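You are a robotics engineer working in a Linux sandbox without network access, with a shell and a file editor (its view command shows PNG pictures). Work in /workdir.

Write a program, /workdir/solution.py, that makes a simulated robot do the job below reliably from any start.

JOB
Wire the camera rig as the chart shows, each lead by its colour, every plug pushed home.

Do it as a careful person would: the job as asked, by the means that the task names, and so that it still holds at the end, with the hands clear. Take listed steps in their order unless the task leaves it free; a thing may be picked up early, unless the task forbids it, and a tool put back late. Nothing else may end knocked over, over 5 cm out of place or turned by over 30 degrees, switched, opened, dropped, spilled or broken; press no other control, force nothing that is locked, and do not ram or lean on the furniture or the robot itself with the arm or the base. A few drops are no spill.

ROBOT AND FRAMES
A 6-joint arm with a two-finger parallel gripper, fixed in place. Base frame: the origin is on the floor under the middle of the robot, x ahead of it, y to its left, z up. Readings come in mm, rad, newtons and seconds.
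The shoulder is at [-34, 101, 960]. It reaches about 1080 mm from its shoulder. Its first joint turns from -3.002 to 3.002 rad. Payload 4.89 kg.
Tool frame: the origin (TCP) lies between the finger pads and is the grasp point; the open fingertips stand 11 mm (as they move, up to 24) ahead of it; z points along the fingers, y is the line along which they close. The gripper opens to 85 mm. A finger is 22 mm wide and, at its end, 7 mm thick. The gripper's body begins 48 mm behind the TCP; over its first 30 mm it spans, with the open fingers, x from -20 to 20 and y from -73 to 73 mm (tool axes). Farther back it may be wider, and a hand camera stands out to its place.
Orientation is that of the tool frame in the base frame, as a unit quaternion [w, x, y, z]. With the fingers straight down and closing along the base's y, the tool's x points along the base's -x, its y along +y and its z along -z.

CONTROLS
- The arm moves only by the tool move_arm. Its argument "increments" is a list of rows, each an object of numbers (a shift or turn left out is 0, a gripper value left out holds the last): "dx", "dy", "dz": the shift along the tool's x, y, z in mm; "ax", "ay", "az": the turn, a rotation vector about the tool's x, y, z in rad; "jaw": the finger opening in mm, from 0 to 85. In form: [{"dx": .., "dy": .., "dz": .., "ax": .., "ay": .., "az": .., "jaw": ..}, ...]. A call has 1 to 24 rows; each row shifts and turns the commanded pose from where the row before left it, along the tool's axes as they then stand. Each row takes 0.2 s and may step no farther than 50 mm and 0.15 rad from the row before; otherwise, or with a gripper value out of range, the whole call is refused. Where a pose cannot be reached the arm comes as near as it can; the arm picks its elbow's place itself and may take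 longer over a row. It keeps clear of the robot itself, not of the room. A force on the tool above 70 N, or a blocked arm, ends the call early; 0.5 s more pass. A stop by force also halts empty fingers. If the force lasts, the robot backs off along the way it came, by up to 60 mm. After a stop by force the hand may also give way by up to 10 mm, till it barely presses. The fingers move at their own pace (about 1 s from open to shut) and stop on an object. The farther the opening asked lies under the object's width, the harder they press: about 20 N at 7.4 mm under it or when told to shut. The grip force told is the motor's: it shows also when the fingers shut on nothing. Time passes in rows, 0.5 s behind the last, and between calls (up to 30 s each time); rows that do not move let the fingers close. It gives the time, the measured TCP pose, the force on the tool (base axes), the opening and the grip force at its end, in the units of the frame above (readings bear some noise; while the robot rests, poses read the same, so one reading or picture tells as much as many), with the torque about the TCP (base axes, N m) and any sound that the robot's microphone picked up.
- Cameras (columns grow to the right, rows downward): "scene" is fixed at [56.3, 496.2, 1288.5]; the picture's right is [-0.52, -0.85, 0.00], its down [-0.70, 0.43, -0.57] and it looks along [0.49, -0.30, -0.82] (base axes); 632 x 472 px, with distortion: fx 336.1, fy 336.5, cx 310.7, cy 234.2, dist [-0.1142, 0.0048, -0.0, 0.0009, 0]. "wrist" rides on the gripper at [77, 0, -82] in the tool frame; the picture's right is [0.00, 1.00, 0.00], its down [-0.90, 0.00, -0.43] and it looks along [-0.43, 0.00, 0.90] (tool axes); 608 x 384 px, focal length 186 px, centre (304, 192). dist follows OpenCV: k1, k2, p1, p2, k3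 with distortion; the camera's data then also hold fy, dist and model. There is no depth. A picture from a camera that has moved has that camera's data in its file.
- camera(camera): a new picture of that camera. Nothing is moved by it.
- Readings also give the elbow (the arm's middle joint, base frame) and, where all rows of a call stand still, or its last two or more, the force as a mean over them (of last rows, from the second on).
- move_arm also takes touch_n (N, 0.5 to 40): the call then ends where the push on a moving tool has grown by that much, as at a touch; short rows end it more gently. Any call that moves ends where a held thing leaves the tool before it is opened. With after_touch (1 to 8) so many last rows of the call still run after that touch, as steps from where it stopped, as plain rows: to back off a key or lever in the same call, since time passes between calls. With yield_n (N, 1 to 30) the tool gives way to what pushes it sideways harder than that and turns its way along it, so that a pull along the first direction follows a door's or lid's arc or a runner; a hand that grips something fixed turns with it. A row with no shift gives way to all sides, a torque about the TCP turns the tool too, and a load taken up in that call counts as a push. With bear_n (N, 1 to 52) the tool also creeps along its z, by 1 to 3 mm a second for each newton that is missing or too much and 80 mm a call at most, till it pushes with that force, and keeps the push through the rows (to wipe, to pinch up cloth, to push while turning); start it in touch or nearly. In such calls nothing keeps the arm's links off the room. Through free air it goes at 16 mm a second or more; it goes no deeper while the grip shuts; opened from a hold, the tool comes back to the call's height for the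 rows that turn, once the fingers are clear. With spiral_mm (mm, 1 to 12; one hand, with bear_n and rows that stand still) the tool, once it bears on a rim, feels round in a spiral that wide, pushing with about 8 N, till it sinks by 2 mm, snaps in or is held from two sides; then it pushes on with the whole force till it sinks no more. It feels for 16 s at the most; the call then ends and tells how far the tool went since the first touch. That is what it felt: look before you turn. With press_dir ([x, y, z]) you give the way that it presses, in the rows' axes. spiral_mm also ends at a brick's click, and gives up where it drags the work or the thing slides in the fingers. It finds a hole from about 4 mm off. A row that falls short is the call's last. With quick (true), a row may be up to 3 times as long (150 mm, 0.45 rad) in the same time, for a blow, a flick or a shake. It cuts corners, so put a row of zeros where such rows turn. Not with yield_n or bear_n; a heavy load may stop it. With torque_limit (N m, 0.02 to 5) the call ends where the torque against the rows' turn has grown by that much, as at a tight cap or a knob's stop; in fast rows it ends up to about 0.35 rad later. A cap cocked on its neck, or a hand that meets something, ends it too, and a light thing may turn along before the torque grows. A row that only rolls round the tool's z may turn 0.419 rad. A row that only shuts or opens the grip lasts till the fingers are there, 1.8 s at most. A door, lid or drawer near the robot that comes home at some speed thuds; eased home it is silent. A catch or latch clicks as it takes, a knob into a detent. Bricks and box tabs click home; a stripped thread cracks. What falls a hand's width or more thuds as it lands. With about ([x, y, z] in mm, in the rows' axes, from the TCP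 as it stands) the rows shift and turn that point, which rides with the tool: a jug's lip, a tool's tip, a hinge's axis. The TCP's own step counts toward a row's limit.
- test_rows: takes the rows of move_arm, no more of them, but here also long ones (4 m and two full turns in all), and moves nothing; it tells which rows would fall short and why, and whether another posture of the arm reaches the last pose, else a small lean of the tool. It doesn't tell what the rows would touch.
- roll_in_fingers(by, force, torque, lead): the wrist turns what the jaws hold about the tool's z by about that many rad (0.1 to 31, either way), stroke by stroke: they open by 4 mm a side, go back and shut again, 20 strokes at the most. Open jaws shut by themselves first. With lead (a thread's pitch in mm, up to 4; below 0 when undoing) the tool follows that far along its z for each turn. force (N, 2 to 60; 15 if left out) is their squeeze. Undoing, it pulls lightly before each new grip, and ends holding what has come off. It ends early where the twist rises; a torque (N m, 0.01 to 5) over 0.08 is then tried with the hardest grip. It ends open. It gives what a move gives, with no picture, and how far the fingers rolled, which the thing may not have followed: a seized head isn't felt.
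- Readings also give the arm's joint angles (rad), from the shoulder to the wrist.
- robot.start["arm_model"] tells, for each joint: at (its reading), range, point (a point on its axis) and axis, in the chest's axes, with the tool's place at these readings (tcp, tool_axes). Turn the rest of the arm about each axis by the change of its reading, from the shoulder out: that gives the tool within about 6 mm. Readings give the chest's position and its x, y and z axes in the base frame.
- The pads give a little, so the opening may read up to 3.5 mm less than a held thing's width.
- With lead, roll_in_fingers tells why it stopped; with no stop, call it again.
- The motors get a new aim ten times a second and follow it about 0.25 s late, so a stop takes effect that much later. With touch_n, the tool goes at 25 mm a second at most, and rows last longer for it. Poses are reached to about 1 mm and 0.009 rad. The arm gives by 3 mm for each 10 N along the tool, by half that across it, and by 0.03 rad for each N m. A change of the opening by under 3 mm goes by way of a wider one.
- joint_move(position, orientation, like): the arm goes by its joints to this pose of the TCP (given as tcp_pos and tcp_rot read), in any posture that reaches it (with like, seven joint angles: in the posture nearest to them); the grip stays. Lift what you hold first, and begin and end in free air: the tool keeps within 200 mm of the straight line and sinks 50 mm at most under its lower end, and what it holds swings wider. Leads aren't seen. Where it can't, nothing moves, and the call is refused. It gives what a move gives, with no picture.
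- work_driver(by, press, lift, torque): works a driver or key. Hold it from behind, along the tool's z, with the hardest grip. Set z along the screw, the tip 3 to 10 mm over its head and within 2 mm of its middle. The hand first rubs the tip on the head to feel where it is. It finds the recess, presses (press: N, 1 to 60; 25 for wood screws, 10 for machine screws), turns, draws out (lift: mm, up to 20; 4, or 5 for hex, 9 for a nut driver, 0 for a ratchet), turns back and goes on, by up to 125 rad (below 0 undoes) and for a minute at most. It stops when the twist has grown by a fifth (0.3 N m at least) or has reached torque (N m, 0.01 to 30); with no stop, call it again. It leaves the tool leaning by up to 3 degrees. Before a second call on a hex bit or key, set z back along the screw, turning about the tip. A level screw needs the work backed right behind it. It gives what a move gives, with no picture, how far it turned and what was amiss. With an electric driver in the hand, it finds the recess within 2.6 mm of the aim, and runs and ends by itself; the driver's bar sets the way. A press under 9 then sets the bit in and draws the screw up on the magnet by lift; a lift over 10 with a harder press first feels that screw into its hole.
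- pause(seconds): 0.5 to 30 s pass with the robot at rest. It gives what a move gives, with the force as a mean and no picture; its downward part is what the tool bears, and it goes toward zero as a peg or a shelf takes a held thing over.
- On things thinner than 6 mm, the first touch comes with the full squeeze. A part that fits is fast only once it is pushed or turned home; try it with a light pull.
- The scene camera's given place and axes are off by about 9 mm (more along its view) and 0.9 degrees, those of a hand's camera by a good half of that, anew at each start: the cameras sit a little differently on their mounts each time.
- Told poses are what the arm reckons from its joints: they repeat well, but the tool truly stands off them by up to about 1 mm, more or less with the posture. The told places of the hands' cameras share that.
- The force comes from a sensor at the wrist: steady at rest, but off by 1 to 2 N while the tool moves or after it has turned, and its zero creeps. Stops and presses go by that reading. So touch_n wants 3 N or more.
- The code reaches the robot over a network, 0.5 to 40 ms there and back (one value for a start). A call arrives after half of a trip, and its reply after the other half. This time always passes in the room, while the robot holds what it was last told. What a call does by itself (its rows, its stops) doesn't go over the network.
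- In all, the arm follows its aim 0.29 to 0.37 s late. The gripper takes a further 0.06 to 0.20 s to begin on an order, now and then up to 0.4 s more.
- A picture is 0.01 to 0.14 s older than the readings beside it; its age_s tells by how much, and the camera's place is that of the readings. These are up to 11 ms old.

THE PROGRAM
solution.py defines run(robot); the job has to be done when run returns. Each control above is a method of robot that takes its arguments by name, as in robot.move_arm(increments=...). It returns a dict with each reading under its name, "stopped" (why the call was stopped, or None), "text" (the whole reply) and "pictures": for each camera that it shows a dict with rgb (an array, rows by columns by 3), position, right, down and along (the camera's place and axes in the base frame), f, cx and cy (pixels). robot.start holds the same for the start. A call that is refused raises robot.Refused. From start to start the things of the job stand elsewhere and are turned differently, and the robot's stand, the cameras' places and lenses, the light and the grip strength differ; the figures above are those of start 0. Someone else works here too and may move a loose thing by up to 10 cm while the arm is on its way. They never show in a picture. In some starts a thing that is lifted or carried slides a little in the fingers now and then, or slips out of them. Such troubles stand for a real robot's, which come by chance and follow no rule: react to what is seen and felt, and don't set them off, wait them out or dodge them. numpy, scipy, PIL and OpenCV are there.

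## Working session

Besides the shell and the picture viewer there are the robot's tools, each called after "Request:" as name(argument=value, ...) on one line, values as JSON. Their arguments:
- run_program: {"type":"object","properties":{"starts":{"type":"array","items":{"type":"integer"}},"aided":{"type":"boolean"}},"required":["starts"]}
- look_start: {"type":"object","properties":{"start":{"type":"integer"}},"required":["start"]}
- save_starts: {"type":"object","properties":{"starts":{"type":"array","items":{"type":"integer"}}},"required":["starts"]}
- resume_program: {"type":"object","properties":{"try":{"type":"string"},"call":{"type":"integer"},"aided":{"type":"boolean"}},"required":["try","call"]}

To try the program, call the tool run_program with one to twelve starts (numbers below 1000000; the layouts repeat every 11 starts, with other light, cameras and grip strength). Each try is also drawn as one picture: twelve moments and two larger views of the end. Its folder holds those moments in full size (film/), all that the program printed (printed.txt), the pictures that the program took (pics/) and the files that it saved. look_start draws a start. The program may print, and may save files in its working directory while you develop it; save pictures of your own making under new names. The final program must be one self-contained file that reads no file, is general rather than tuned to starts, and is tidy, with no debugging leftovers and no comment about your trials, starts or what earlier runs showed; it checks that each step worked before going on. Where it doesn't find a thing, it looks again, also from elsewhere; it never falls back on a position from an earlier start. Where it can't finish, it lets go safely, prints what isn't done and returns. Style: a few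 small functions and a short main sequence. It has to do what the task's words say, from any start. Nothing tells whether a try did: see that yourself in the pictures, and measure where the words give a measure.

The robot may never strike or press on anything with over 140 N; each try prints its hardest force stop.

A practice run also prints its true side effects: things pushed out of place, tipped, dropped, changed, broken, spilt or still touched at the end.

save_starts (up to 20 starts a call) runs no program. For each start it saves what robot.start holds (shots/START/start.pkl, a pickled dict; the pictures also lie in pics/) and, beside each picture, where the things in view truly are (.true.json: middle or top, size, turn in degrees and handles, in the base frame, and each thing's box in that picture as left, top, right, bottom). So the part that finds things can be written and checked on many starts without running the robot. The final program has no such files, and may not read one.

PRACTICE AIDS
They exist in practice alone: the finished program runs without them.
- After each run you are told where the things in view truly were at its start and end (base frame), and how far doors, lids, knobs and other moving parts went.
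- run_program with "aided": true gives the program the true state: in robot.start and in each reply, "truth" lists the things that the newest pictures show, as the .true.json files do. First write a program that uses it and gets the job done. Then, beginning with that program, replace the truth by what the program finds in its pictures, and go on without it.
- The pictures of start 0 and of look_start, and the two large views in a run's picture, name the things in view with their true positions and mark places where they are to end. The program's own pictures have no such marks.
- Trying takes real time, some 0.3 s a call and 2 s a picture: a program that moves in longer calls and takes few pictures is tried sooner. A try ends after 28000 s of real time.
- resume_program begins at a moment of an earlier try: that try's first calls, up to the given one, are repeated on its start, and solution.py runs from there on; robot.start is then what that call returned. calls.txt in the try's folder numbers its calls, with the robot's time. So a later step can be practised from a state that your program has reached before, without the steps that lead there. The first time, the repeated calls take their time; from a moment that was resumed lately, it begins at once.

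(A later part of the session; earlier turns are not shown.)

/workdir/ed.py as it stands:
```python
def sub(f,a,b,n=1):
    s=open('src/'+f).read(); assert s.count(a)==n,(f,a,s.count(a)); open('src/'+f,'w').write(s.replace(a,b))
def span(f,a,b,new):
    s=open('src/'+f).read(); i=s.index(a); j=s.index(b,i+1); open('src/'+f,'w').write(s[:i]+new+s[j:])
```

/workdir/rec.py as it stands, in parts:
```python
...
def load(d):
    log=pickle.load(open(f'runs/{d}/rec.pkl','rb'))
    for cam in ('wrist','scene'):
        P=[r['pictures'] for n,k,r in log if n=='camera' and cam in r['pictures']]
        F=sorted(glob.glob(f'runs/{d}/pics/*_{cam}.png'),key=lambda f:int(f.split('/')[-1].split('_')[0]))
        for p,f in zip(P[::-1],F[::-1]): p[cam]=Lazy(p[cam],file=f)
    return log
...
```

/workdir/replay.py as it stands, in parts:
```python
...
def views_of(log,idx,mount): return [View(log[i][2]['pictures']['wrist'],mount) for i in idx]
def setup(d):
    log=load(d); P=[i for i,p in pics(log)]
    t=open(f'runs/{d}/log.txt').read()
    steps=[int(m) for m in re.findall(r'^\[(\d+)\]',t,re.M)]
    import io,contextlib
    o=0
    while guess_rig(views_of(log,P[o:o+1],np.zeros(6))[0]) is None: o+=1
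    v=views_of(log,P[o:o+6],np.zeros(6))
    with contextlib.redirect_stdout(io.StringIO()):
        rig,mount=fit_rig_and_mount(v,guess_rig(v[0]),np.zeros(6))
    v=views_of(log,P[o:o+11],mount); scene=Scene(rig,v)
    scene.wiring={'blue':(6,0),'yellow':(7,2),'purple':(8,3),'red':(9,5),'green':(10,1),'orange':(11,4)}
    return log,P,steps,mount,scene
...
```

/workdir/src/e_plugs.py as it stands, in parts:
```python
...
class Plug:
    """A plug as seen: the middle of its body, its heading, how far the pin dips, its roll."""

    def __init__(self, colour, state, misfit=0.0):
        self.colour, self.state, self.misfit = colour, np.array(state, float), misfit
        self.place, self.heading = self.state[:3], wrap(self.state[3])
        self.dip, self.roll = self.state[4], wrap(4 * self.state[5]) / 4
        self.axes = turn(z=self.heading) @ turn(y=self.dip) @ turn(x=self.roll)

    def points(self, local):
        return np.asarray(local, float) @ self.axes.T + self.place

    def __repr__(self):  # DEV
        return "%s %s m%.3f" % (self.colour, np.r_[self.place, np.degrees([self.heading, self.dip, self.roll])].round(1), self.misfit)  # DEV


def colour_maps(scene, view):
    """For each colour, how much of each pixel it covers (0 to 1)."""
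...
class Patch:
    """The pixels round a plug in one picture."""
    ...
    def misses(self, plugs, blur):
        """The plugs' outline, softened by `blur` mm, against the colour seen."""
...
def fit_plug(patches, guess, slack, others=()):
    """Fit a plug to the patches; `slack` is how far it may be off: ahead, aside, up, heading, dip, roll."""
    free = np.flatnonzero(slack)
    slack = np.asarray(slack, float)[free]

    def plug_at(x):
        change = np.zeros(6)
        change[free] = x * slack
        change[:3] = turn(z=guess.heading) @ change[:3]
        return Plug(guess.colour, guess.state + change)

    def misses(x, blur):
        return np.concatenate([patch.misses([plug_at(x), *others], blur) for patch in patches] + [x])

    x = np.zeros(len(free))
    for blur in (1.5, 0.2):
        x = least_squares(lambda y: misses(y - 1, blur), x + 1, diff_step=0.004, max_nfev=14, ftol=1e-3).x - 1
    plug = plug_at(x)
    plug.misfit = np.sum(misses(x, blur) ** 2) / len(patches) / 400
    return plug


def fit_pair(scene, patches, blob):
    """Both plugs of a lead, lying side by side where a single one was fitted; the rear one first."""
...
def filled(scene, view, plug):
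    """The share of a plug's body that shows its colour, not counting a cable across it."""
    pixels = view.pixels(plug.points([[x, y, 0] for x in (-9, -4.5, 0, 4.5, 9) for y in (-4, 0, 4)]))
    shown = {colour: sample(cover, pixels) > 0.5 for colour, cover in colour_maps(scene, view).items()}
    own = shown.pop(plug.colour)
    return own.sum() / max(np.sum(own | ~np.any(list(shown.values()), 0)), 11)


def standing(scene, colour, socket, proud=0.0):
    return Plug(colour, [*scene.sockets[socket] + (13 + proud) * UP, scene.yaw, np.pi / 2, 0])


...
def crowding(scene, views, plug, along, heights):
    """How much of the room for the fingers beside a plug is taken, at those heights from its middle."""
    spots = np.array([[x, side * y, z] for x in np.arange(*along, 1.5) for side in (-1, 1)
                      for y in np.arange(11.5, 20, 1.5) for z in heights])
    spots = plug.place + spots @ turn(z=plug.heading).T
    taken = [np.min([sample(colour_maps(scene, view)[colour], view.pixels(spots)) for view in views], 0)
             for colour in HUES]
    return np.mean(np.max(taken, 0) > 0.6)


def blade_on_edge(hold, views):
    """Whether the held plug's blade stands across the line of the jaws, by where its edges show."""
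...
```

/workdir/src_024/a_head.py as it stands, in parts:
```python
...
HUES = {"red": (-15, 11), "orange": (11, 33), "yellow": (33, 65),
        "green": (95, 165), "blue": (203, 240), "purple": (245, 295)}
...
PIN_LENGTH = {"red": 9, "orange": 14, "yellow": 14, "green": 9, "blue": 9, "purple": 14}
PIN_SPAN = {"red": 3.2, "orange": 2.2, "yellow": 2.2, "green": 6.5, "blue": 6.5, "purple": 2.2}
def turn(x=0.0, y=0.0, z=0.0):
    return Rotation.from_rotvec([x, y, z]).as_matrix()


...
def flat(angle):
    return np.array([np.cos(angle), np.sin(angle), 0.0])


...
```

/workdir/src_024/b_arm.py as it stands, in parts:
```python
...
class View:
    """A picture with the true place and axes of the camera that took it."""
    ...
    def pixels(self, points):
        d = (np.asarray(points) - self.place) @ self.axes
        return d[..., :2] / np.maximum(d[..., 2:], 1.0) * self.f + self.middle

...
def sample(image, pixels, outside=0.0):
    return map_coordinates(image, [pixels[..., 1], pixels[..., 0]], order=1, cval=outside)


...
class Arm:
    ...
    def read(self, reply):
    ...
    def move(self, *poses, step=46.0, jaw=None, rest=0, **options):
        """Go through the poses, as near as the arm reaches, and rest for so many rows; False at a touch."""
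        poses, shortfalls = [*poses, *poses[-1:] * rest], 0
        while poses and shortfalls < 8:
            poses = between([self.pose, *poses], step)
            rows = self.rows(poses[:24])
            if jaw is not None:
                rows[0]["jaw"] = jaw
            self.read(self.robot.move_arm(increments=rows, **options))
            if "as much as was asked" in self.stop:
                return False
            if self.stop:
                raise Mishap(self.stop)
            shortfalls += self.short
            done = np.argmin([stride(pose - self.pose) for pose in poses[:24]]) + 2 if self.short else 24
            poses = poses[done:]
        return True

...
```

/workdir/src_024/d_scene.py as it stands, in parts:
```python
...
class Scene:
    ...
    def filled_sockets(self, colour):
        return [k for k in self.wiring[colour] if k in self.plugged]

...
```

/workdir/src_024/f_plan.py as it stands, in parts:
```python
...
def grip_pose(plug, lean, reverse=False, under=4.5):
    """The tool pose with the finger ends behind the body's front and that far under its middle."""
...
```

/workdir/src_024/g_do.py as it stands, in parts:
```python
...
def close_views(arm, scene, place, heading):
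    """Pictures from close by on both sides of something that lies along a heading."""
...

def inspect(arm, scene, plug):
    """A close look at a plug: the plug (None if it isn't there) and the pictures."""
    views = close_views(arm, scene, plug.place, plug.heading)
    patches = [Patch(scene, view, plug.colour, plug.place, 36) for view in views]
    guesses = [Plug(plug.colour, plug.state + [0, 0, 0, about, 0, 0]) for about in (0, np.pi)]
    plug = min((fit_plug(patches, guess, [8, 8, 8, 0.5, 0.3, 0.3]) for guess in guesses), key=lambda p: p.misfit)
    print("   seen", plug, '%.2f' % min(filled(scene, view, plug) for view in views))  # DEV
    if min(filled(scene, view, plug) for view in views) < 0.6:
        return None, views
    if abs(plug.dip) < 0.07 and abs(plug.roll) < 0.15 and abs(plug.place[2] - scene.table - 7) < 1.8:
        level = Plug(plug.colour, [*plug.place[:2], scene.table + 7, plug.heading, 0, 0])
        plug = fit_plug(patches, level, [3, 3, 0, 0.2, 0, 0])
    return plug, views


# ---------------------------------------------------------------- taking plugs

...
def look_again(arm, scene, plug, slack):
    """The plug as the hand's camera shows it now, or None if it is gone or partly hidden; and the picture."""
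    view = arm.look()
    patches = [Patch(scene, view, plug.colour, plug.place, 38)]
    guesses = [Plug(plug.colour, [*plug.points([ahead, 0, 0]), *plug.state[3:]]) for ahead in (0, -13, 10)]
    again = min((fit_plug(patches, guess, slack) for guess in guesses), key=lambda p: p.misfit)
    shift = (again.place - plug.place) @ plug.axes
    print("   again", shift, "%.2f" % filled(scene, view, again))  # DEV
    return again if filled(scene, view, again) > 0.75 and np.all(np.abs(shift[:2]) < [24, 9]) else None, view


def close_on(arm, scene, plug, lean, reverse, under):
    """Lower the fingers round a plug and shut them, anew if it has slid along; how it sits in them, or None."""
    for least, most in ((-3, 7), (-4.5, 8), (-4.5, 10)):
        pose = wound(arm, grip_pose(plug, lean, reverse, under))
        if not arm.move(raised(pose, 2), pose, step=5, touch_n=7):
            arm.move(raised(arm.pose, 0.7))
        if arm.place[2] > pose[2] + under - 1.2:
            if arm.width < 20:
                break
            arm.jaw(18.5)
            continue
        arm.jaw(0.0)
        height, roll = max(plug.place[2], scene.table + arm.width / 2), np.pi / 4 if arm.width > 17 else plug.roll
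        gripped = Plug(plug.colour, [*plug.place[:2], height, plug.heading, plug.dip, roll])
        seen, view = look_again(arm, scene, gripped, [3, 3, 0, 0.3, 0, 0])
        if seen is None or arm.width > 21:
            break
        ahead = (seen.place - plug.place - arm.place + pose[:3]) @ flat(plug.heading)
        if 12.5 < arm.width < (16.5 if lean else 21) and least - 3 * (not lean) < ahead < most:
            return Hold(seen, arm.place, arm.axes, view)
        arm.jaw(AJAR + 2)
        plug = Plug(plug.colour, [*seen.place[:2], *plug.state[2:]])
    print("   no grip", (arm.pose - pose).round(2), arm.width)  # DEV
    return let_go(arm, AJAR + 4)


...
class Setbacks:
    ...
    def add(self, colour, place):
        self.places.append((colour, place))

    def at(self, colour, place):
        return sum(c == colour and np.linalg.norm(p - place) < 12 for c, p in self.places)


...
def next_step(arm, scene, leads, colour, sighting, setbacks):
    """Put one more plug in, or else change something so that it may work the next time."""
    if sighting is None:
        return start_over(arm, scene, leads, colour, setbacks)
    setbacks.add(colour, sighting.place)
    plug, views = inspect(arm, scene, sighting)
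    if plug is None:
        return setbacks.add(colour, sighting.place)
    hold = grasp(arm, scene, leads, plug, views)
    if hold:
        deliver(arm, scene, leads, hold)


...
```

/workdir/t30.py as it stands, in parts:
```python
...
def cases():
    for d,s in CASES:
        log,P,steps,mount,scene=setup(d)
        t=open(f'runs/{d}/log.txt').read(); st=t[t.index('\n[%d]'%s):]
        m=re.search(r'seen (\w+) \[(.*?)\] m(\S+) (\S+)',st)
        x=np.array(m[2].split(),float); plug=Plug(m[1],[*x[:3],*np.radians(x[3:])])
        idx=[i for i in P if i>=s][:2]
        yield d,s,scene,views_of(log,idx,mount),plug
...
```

View /workdir/v/a.png

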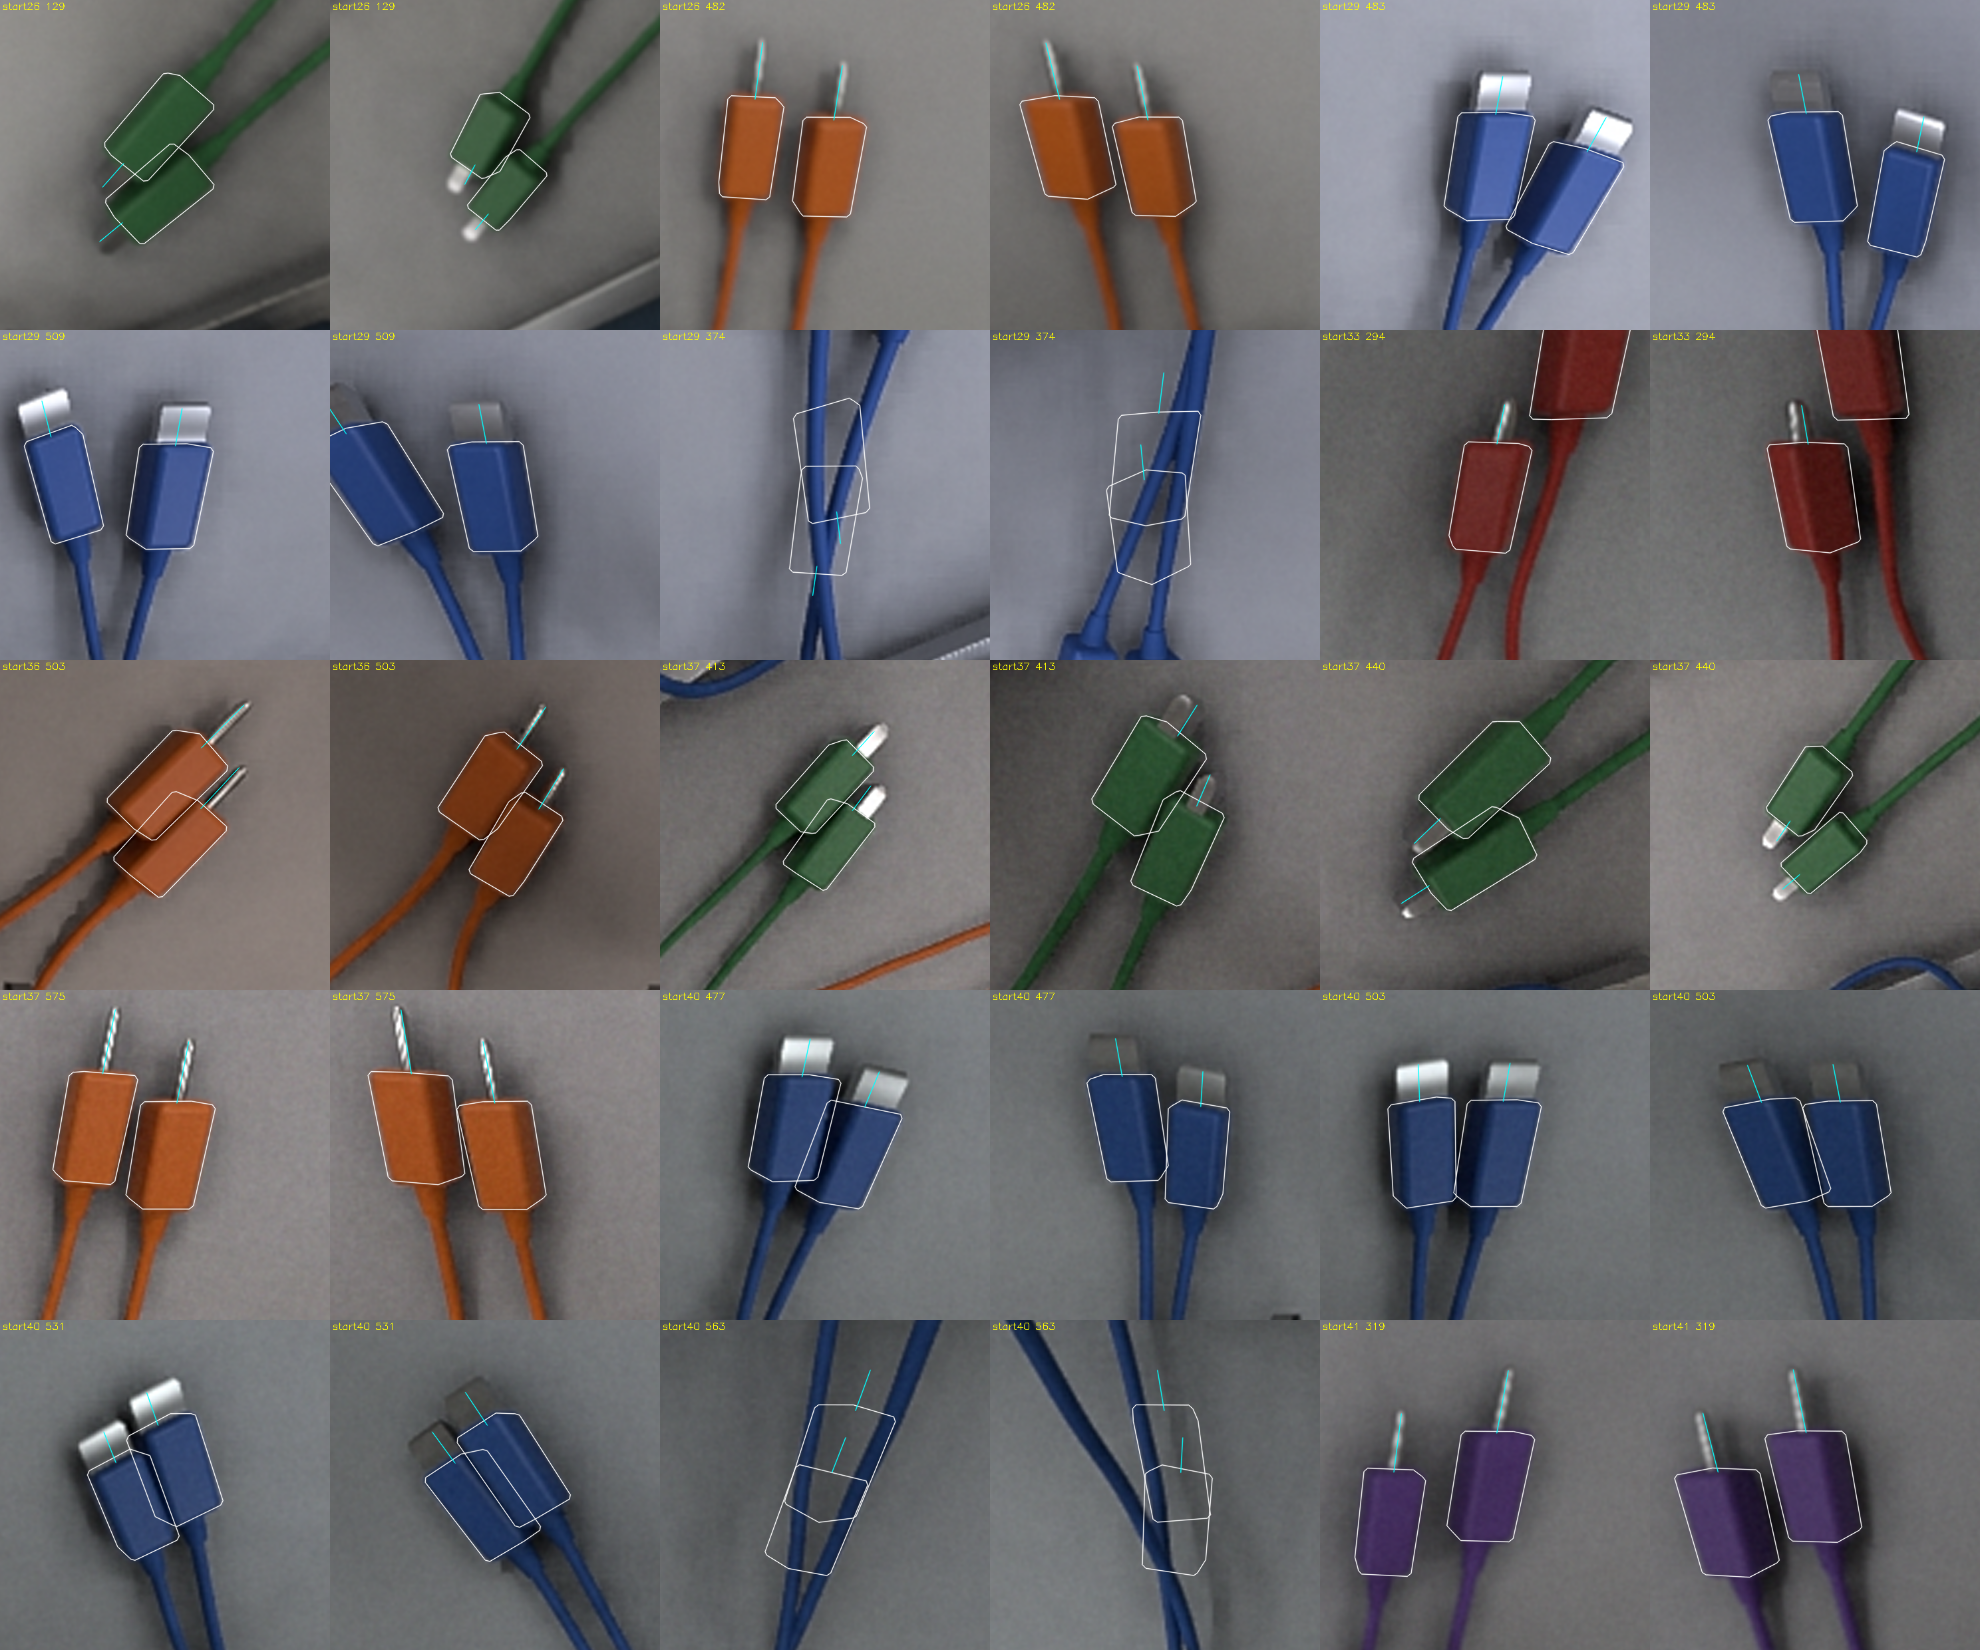

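```bash
cd /workdir; python3 - <<'E'
from ed import *
sub('e_plugs.py','''    """A plug as seen: the middle of its body, its heading, how far the pin dips, its roll."""

    def __init__(self, colour, state, misfit=0.0):
        self.colour, self.state, self.misfit = colour, np.array(state, float), misfit
''','''    """A plug as seen: the middle of its body, its heading, how far the pin dips, its roll."""

    def __init__(self, colour, state):
        self.colour, self.state = colour, np.array(state, float)
        self.misfit, self.others = 0.0, ()
''')
sub('e_plugs.py','''    plug.misfit = np.sum(misses(x, blur) ** 2) / len(patches) / 400
''','''    plug.misfit, plug.others = np.sum(misses(x, blur) ** 2) / len(patches) / 400, others
''')
sub('e_plugs.py','''    """Fit a plug to the patches; `slack` is how far it may be off: ahead, aside, up, heading, dip, roll."""''','''    """Fit a plug to the patches, beside any others of its colour.

    `slack` is how far it may be off: ahead, aside, up, heading, dip, roll.
    """''')
sub('e_plugs.py','''             for colour in HUES]
    return np.mean(np.max(taken, 0) > 0.6)''','''             for colour in HUES]
    for other in plug.others:
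        x, y, _ = ((spots - other.place) @ other.axes).T
        taken.append((x > 0) & (x < 15 + PIN_LENGTH[other.colour]) & (np.abs(y) < PIN_SPAN[other.colour] + 2))
    return np.mean(np.max(taken, 0) > 0.6)''')
span('g_do.py','def inspect(','# ---------------------------------------------------------------- taking plugs','''def inspect(arm, scene, plug, tries):
    """A close look at a plug: the plug (None if it isn't there) and the pictures; of a pair, each has its turn."""
    views = close_views(arm, scene, plug.place, plug.heading)
    patches = [Patch(scene, view, plug.colour, plug.place, 36) for view in views]
    guesses = [Plug(plug.colour, plug.state + [0, 0, 0, about, 0, 0]) for about in (0, np.pi)]
    plug = min((fit_plug(patches, guess, [8, 8, 8, 0.5, 0.3, 0.3]) for guess in guesses), key=lambda p: p.misfit)
    if plug.misfit > 0.95 and not scene.filled_sockets(plug.colour):
        twin = fit_pair(scene, patches, plug)[tries % 2]
        print("   pair %.2f -> %.2f" % (plug.misfit, twin.misfit))  # DEV
        plug = twin if twin.misfit < 0.6 * plug.misfit else plug
    print("   seen", plug, '%.2f' % min(filled(scene, view, plug) for view in views))  # DEV
    if min(filled(scene, view, plug) for view in views) < 0.6:
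        return None, views
    if abs(plug.dip) < 0.07 and abs(plug.roll) < 0.15 and abs(plug.place[2] - scene.table - 7) < 1.8:
        level = Plug(plug.colour, [*plug.place[:2], scene.table + 7, plug.heading, 0, 0])
        plug = fit_plug(patches, level, [3, 3, 0, 0.2, 0, 0], plug.others)
    return plug, views


''')
sub('g_do.py','again = min((fit_plug(patches, guess, slack) for guess in guesses), key=lambda p: p.misfit)','again = min((fit_plug(patches, guess, slack, plug.others) for guess in guesses), key=lambda p: p.misfit)')
sub('g_do.py','''    setbacks.add(colour, sighting.place)
    plug, views = inspect(arm, scene, sighting)
''','''    tries = setbacks.at(colour, sighting.place)
    setbacks.add(colour, sighting.place)
    plug, views = inspect(arm, scene, sighting, tries)
''')
E
cat > t33.py <<'E'
# hold pictures: own colour ahead of the body (where the pin should be), true way round and flipped
from replay import *
import json
def pose_of(r):
    w,x,y,z=r['tcp_rot']; A=Rotation.from_quat([x,y,z,w]).as_matrix(); yaw=np.arctan2(-A[0,1],A[1,1]); return np.array(r['tcp_pos']),A,yaw,np.arctan2(-A[:,2]@flat(yaw),-A[2,2])
def ahead(scene,v,p): return sample(colour_maps(scene,v)[p.colour],v.pixels(p.points([[x,y,0] for x in (19,21,23) for y in (-1,0,1)]))).mean()
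def both(scene,v,colour,tcp,yaw,lean):
    h=yaw+np.pi; ref=Plug(colour,[0,0,scene.table+7,h,0,0]); off=grip_pose(ref,lean if lean>.3 else 0)[:2]
    pl=Plug(colour,[*(tcp[:2]-off),scene.table+7,h,0,0]); pa=[Patch(scene,v,colour,pl.place,38)]
    a=min((fit_plug(pa,Plug(colour,[*pl.points([k,0,0]),*pl.state[3:]]),[3,3,0,.3,0,0]) for k in (0,-13,10)),key=lambda p:p.misfit)
    b=fit_plug(pa,Plug(colour,[*a.place,a.heading+np.pi,0,0]),[3,3,0,.3,0,0])
    return '%s lean %.2f m %.2f flip %.2f diff %.2f ahead %.2f'%(colour[:2],lean,a.misfit,b.misfit,b.misfit-a.misfit,ahead(scene,v,a))
for d in sys.argv[1:]:
    log,P,steps,mount,scene=setup(d); t=open(f'runs/{d}/log.txt').read()
    for i in P:
        n,k,r=log[i-1]
        if n=='move_arm' and k['increments']==[{'jaw':0.0}] and 12.5<r['width']<21:
            s=max(q for q in steps if q<=i); m=re.search(r'seen (\w+)',t[t.index('\n[%d]'%s):]); tcp,A,yaw,lean=pose_of(r)
            print(d,i,both(scene,views_of(log,[i],mount)[0],m[1],tcp,yaw,lean))
E
(python3 t33.py 024_start37 024_start38 024_start39 024_start40 024_start41 > o1.txt &  python3 t33.py 024_start42 024_start43 024_start44 024_start45 024_start46 > o2.txt; wait); cat o1.txt o2.txt | wc -l; cat o1.txt o2.txt | sort -k11 -n | head -14; echo;  cat o1.txt o2.txt | sort -k13 -n | tail -14; ls runs/024_start47/pics/567*; cat runs/024_start47/pics/567_wrist.json; head -2 runs/024_start47/log.txt
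```

```text
206
024_start40 541 bl lean 0.00 m 0.14 flip 0.17 diff 0.04 ahead 0.00
024_start37 633 or lean 1.05 m 0.28 flip 0.34 diff 0.06 ahead 0.00
024_start39 246 gr lean 0.00 m 0.14 flip 0.20 diff 0.06 ahead 0.00
024_start38 170 pu lean 0.80 m 0.05 flip 0.12 diff 0.07 ahead 0.00
024_start44 293 re lean 0.00 m 1.05 flip 1.13 diff 0.07 ahead 0.00
024_start37 378 bl lean 0.00 m 0.13 flip 0.21 diff 0.08 ahead 0.00
024_start39 84 re lean -0.01 m 0.26 flip 0.34 diff 0.08 ahead 0.00
024_start40 545 bl lean 0.00 m 0.59 flip 0.68 diff 0.08 ahead 0.00
024_start37 232 ye lean 1.05 m 0.56 flip 0.65 diff 0.09 ahead 0.00
024_start40 278 or lean 1.05 m 0.30 flip 0.39 diff 0.09 ahead 0.06
024_start41 329 pu lean -0.00 m 0.48 flip 0.57 diff 0.09 ahead 0.00
024_start44 162 ye lean 0.00 m 0.16 flip 0.25 diff 0.09 ahead 0.00
024_start39 539 bl lean -0.00 m 0.35 flip 0.46 diff 0.10 ahead 0.00
024_start41 164 or lean -0.00 m 0.23 flip 0.32 diff 0.10 ahead 0.00

024_start38 121 pu lean 1.05 m 0.54 flip 0.69 diff 0.14 ahead 0.01
024_start40 602 bl lean -0.00 m 0.14 flip 0.26 diff 0.12 ahead 0.01
024_start41 376 pu lean 0.00 m 0.18 flip 0.28 diff 0.10 ahead 0.01
024_start44 206 bl lean 1.05 m 0.53 flip 0.67 diff 0.14 ahead 0.01
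024_start46 313 pu lean 1.05 m 0.55 flip 0.70 diff 0.14 ahead 0.01
024_start46 353 pu lean -0.00 m 0.19 flip 0.28 diff 0.10 ahead 0.01
024_start37 144 pu lean 1.05 m 0.22 flip 0.33 diff 0.11 ahead 0.02
024_start38 397 ye lean 1.05 m 0.59 flip 0.71 diff 0.11 ahead 0.02
024_start40 315 ye lean 1.05 m 0.52 flip 0.63 diff 0.11 ahead 0.02
024_start40 53 re lean 1.05 m 0.17 flip 0.29 diff 0.12 ahead 0.02
024_start41 336 pu lean 1.05 m 0.16 flip 0.29 diff 0.13 ahead 0.02
024_start42 221 bl lean 1.05 m 0.49 flip 0.63 diff 0.14 ahead 0.02
024_start41 510 ye lean 1.05 m 0.52 flip 0.64 diff 0.11 ahead 0.04
024_start40 278 or lean 1.05 m 0.30 flip 0.39 diff 0.09 ahead 0.06
runs/024_start47/pics/567_wrist.json
runs/024_start47/pics/567_wrist.png
{"position": [645.3, 324.2, 870.4], "right": [0.9035, -0.4286, -0.0052], "down": [-0.3546, -0.7405, -0.5709], "along": [0.2409, 0.5177, -0.821], "f": 186.1, "cx": 304.0, "cy": 192.0, "age_s": 0.035}cal [698.5  75.9 783.9   0.   -0.5   1.8   6.6  -0.    0.   -0. ] [9, 11, 11, 11, 8, 9] 0.3251573795703007
[36] 46s []
```

```bash
cd /workdir; python3 - <<'E'
from ed import *
sub('e_plugs.py','''def standing(scene''','''def back_to_front(scene, view, plug):
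    """Whether the cable's colour shows where the plug's pin is taken to be."""
    pixels = view.pixels(plug.points([[x, y, 0] for x in (19, 21, 23) for y in (-1, 0, 1)]))
    return sample(colour_maps(scene, view)[plug.colour], pixels).mean() > 0.6


def standing(scene''')
sub('g_do.py','''        if seen is None or arm.width > 21:
''','''        if seen is None or arm.width > 21 or back_to_front(scene, view, seen):
''')
E
cat > t34.py <<'E'
import sys; sys.argv=['x']
exec(open('t33.py').read())
log,P,steps,mount,scene=setup('021_start36')
for f in (556,560,567,571):
    j=json.load(open(f'runs/024_start47/pics/{f}_wrist.json')); j['rgb']=cv2.imread(f'runs/024_start47/pics/{f}_wrist.png')[...,::-1]
    v=View(j,np.array([-.5,1.8,6.6,0,0,0]))
    R=np.array([[0,1,0],[-.9,0,-.43],[-.43,0,.9]]).T; A=v.told[1]@np.linalg.inv(R); tcp=v.told[0]-A@[77,0,-82]
    yaw=np.arctan2(-A[0,1],A[1,1]); lean=np.arctan2(-A[:,2]@flat(yaw),-A[2,2])
    print(f,both(scene,v,'orange',tcp,yaw,lean))
E
python3 t34.py; sh mk.sh; python3 lg.py 024_start47 | tail -2 | cut -c1-60;  grep -c . runs/024_start47/calls.txt; sed -n '480,494p' runs/024_start47/calls.txt
```

```text
556 or lean 0.00 m 0.96 flip 0.99 diff 0.03 ahead 0.74
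560 or lean 0.00 m 1.29 flip 1.21 diff -0.09 ahead 0.89
567 or lean 1.05 m 0.30 flip 0.18 diff -0.12 ahead 0.31
571 or lean 1.05 m 0.22 flip 0.13 diff -0.10 ahead 0.95
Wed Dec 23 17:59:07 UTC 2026
443 n9 gr(811,-204,746,-89,3,8) >763,-215,-89,L0.8 T a(-8,-1
493 n10 or(706,400,752,64,6,2) c0.10/0.24 >667,373,65,L1.05 
546
480 934.6 s move_arm
481 936.3 s move_arm
482 940.8 s move_arm
483 942.9 s move_arm
484 942.9 s camera
485 944.5 s move_arm
486 944.5 s camera
487 946.8 s move_arm
488 946.8 s camera
489 949.1 s move_arm
490 949.1 s camera
491 950.8 s move_arm
492 950.8 s camera
493 958.7 s move_arm
494 958.7 s camera
```

```bash
cd /workdir; python3 - <<'E'
from ed import *
sub('e_plugs.py','pixels).mean() > 0.6\n\n\ndef standing','pixels).mean() > 0.25\n\n\ndef standing')
E
sh mk.sh
```

```text
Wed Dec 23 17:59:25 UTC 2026
```

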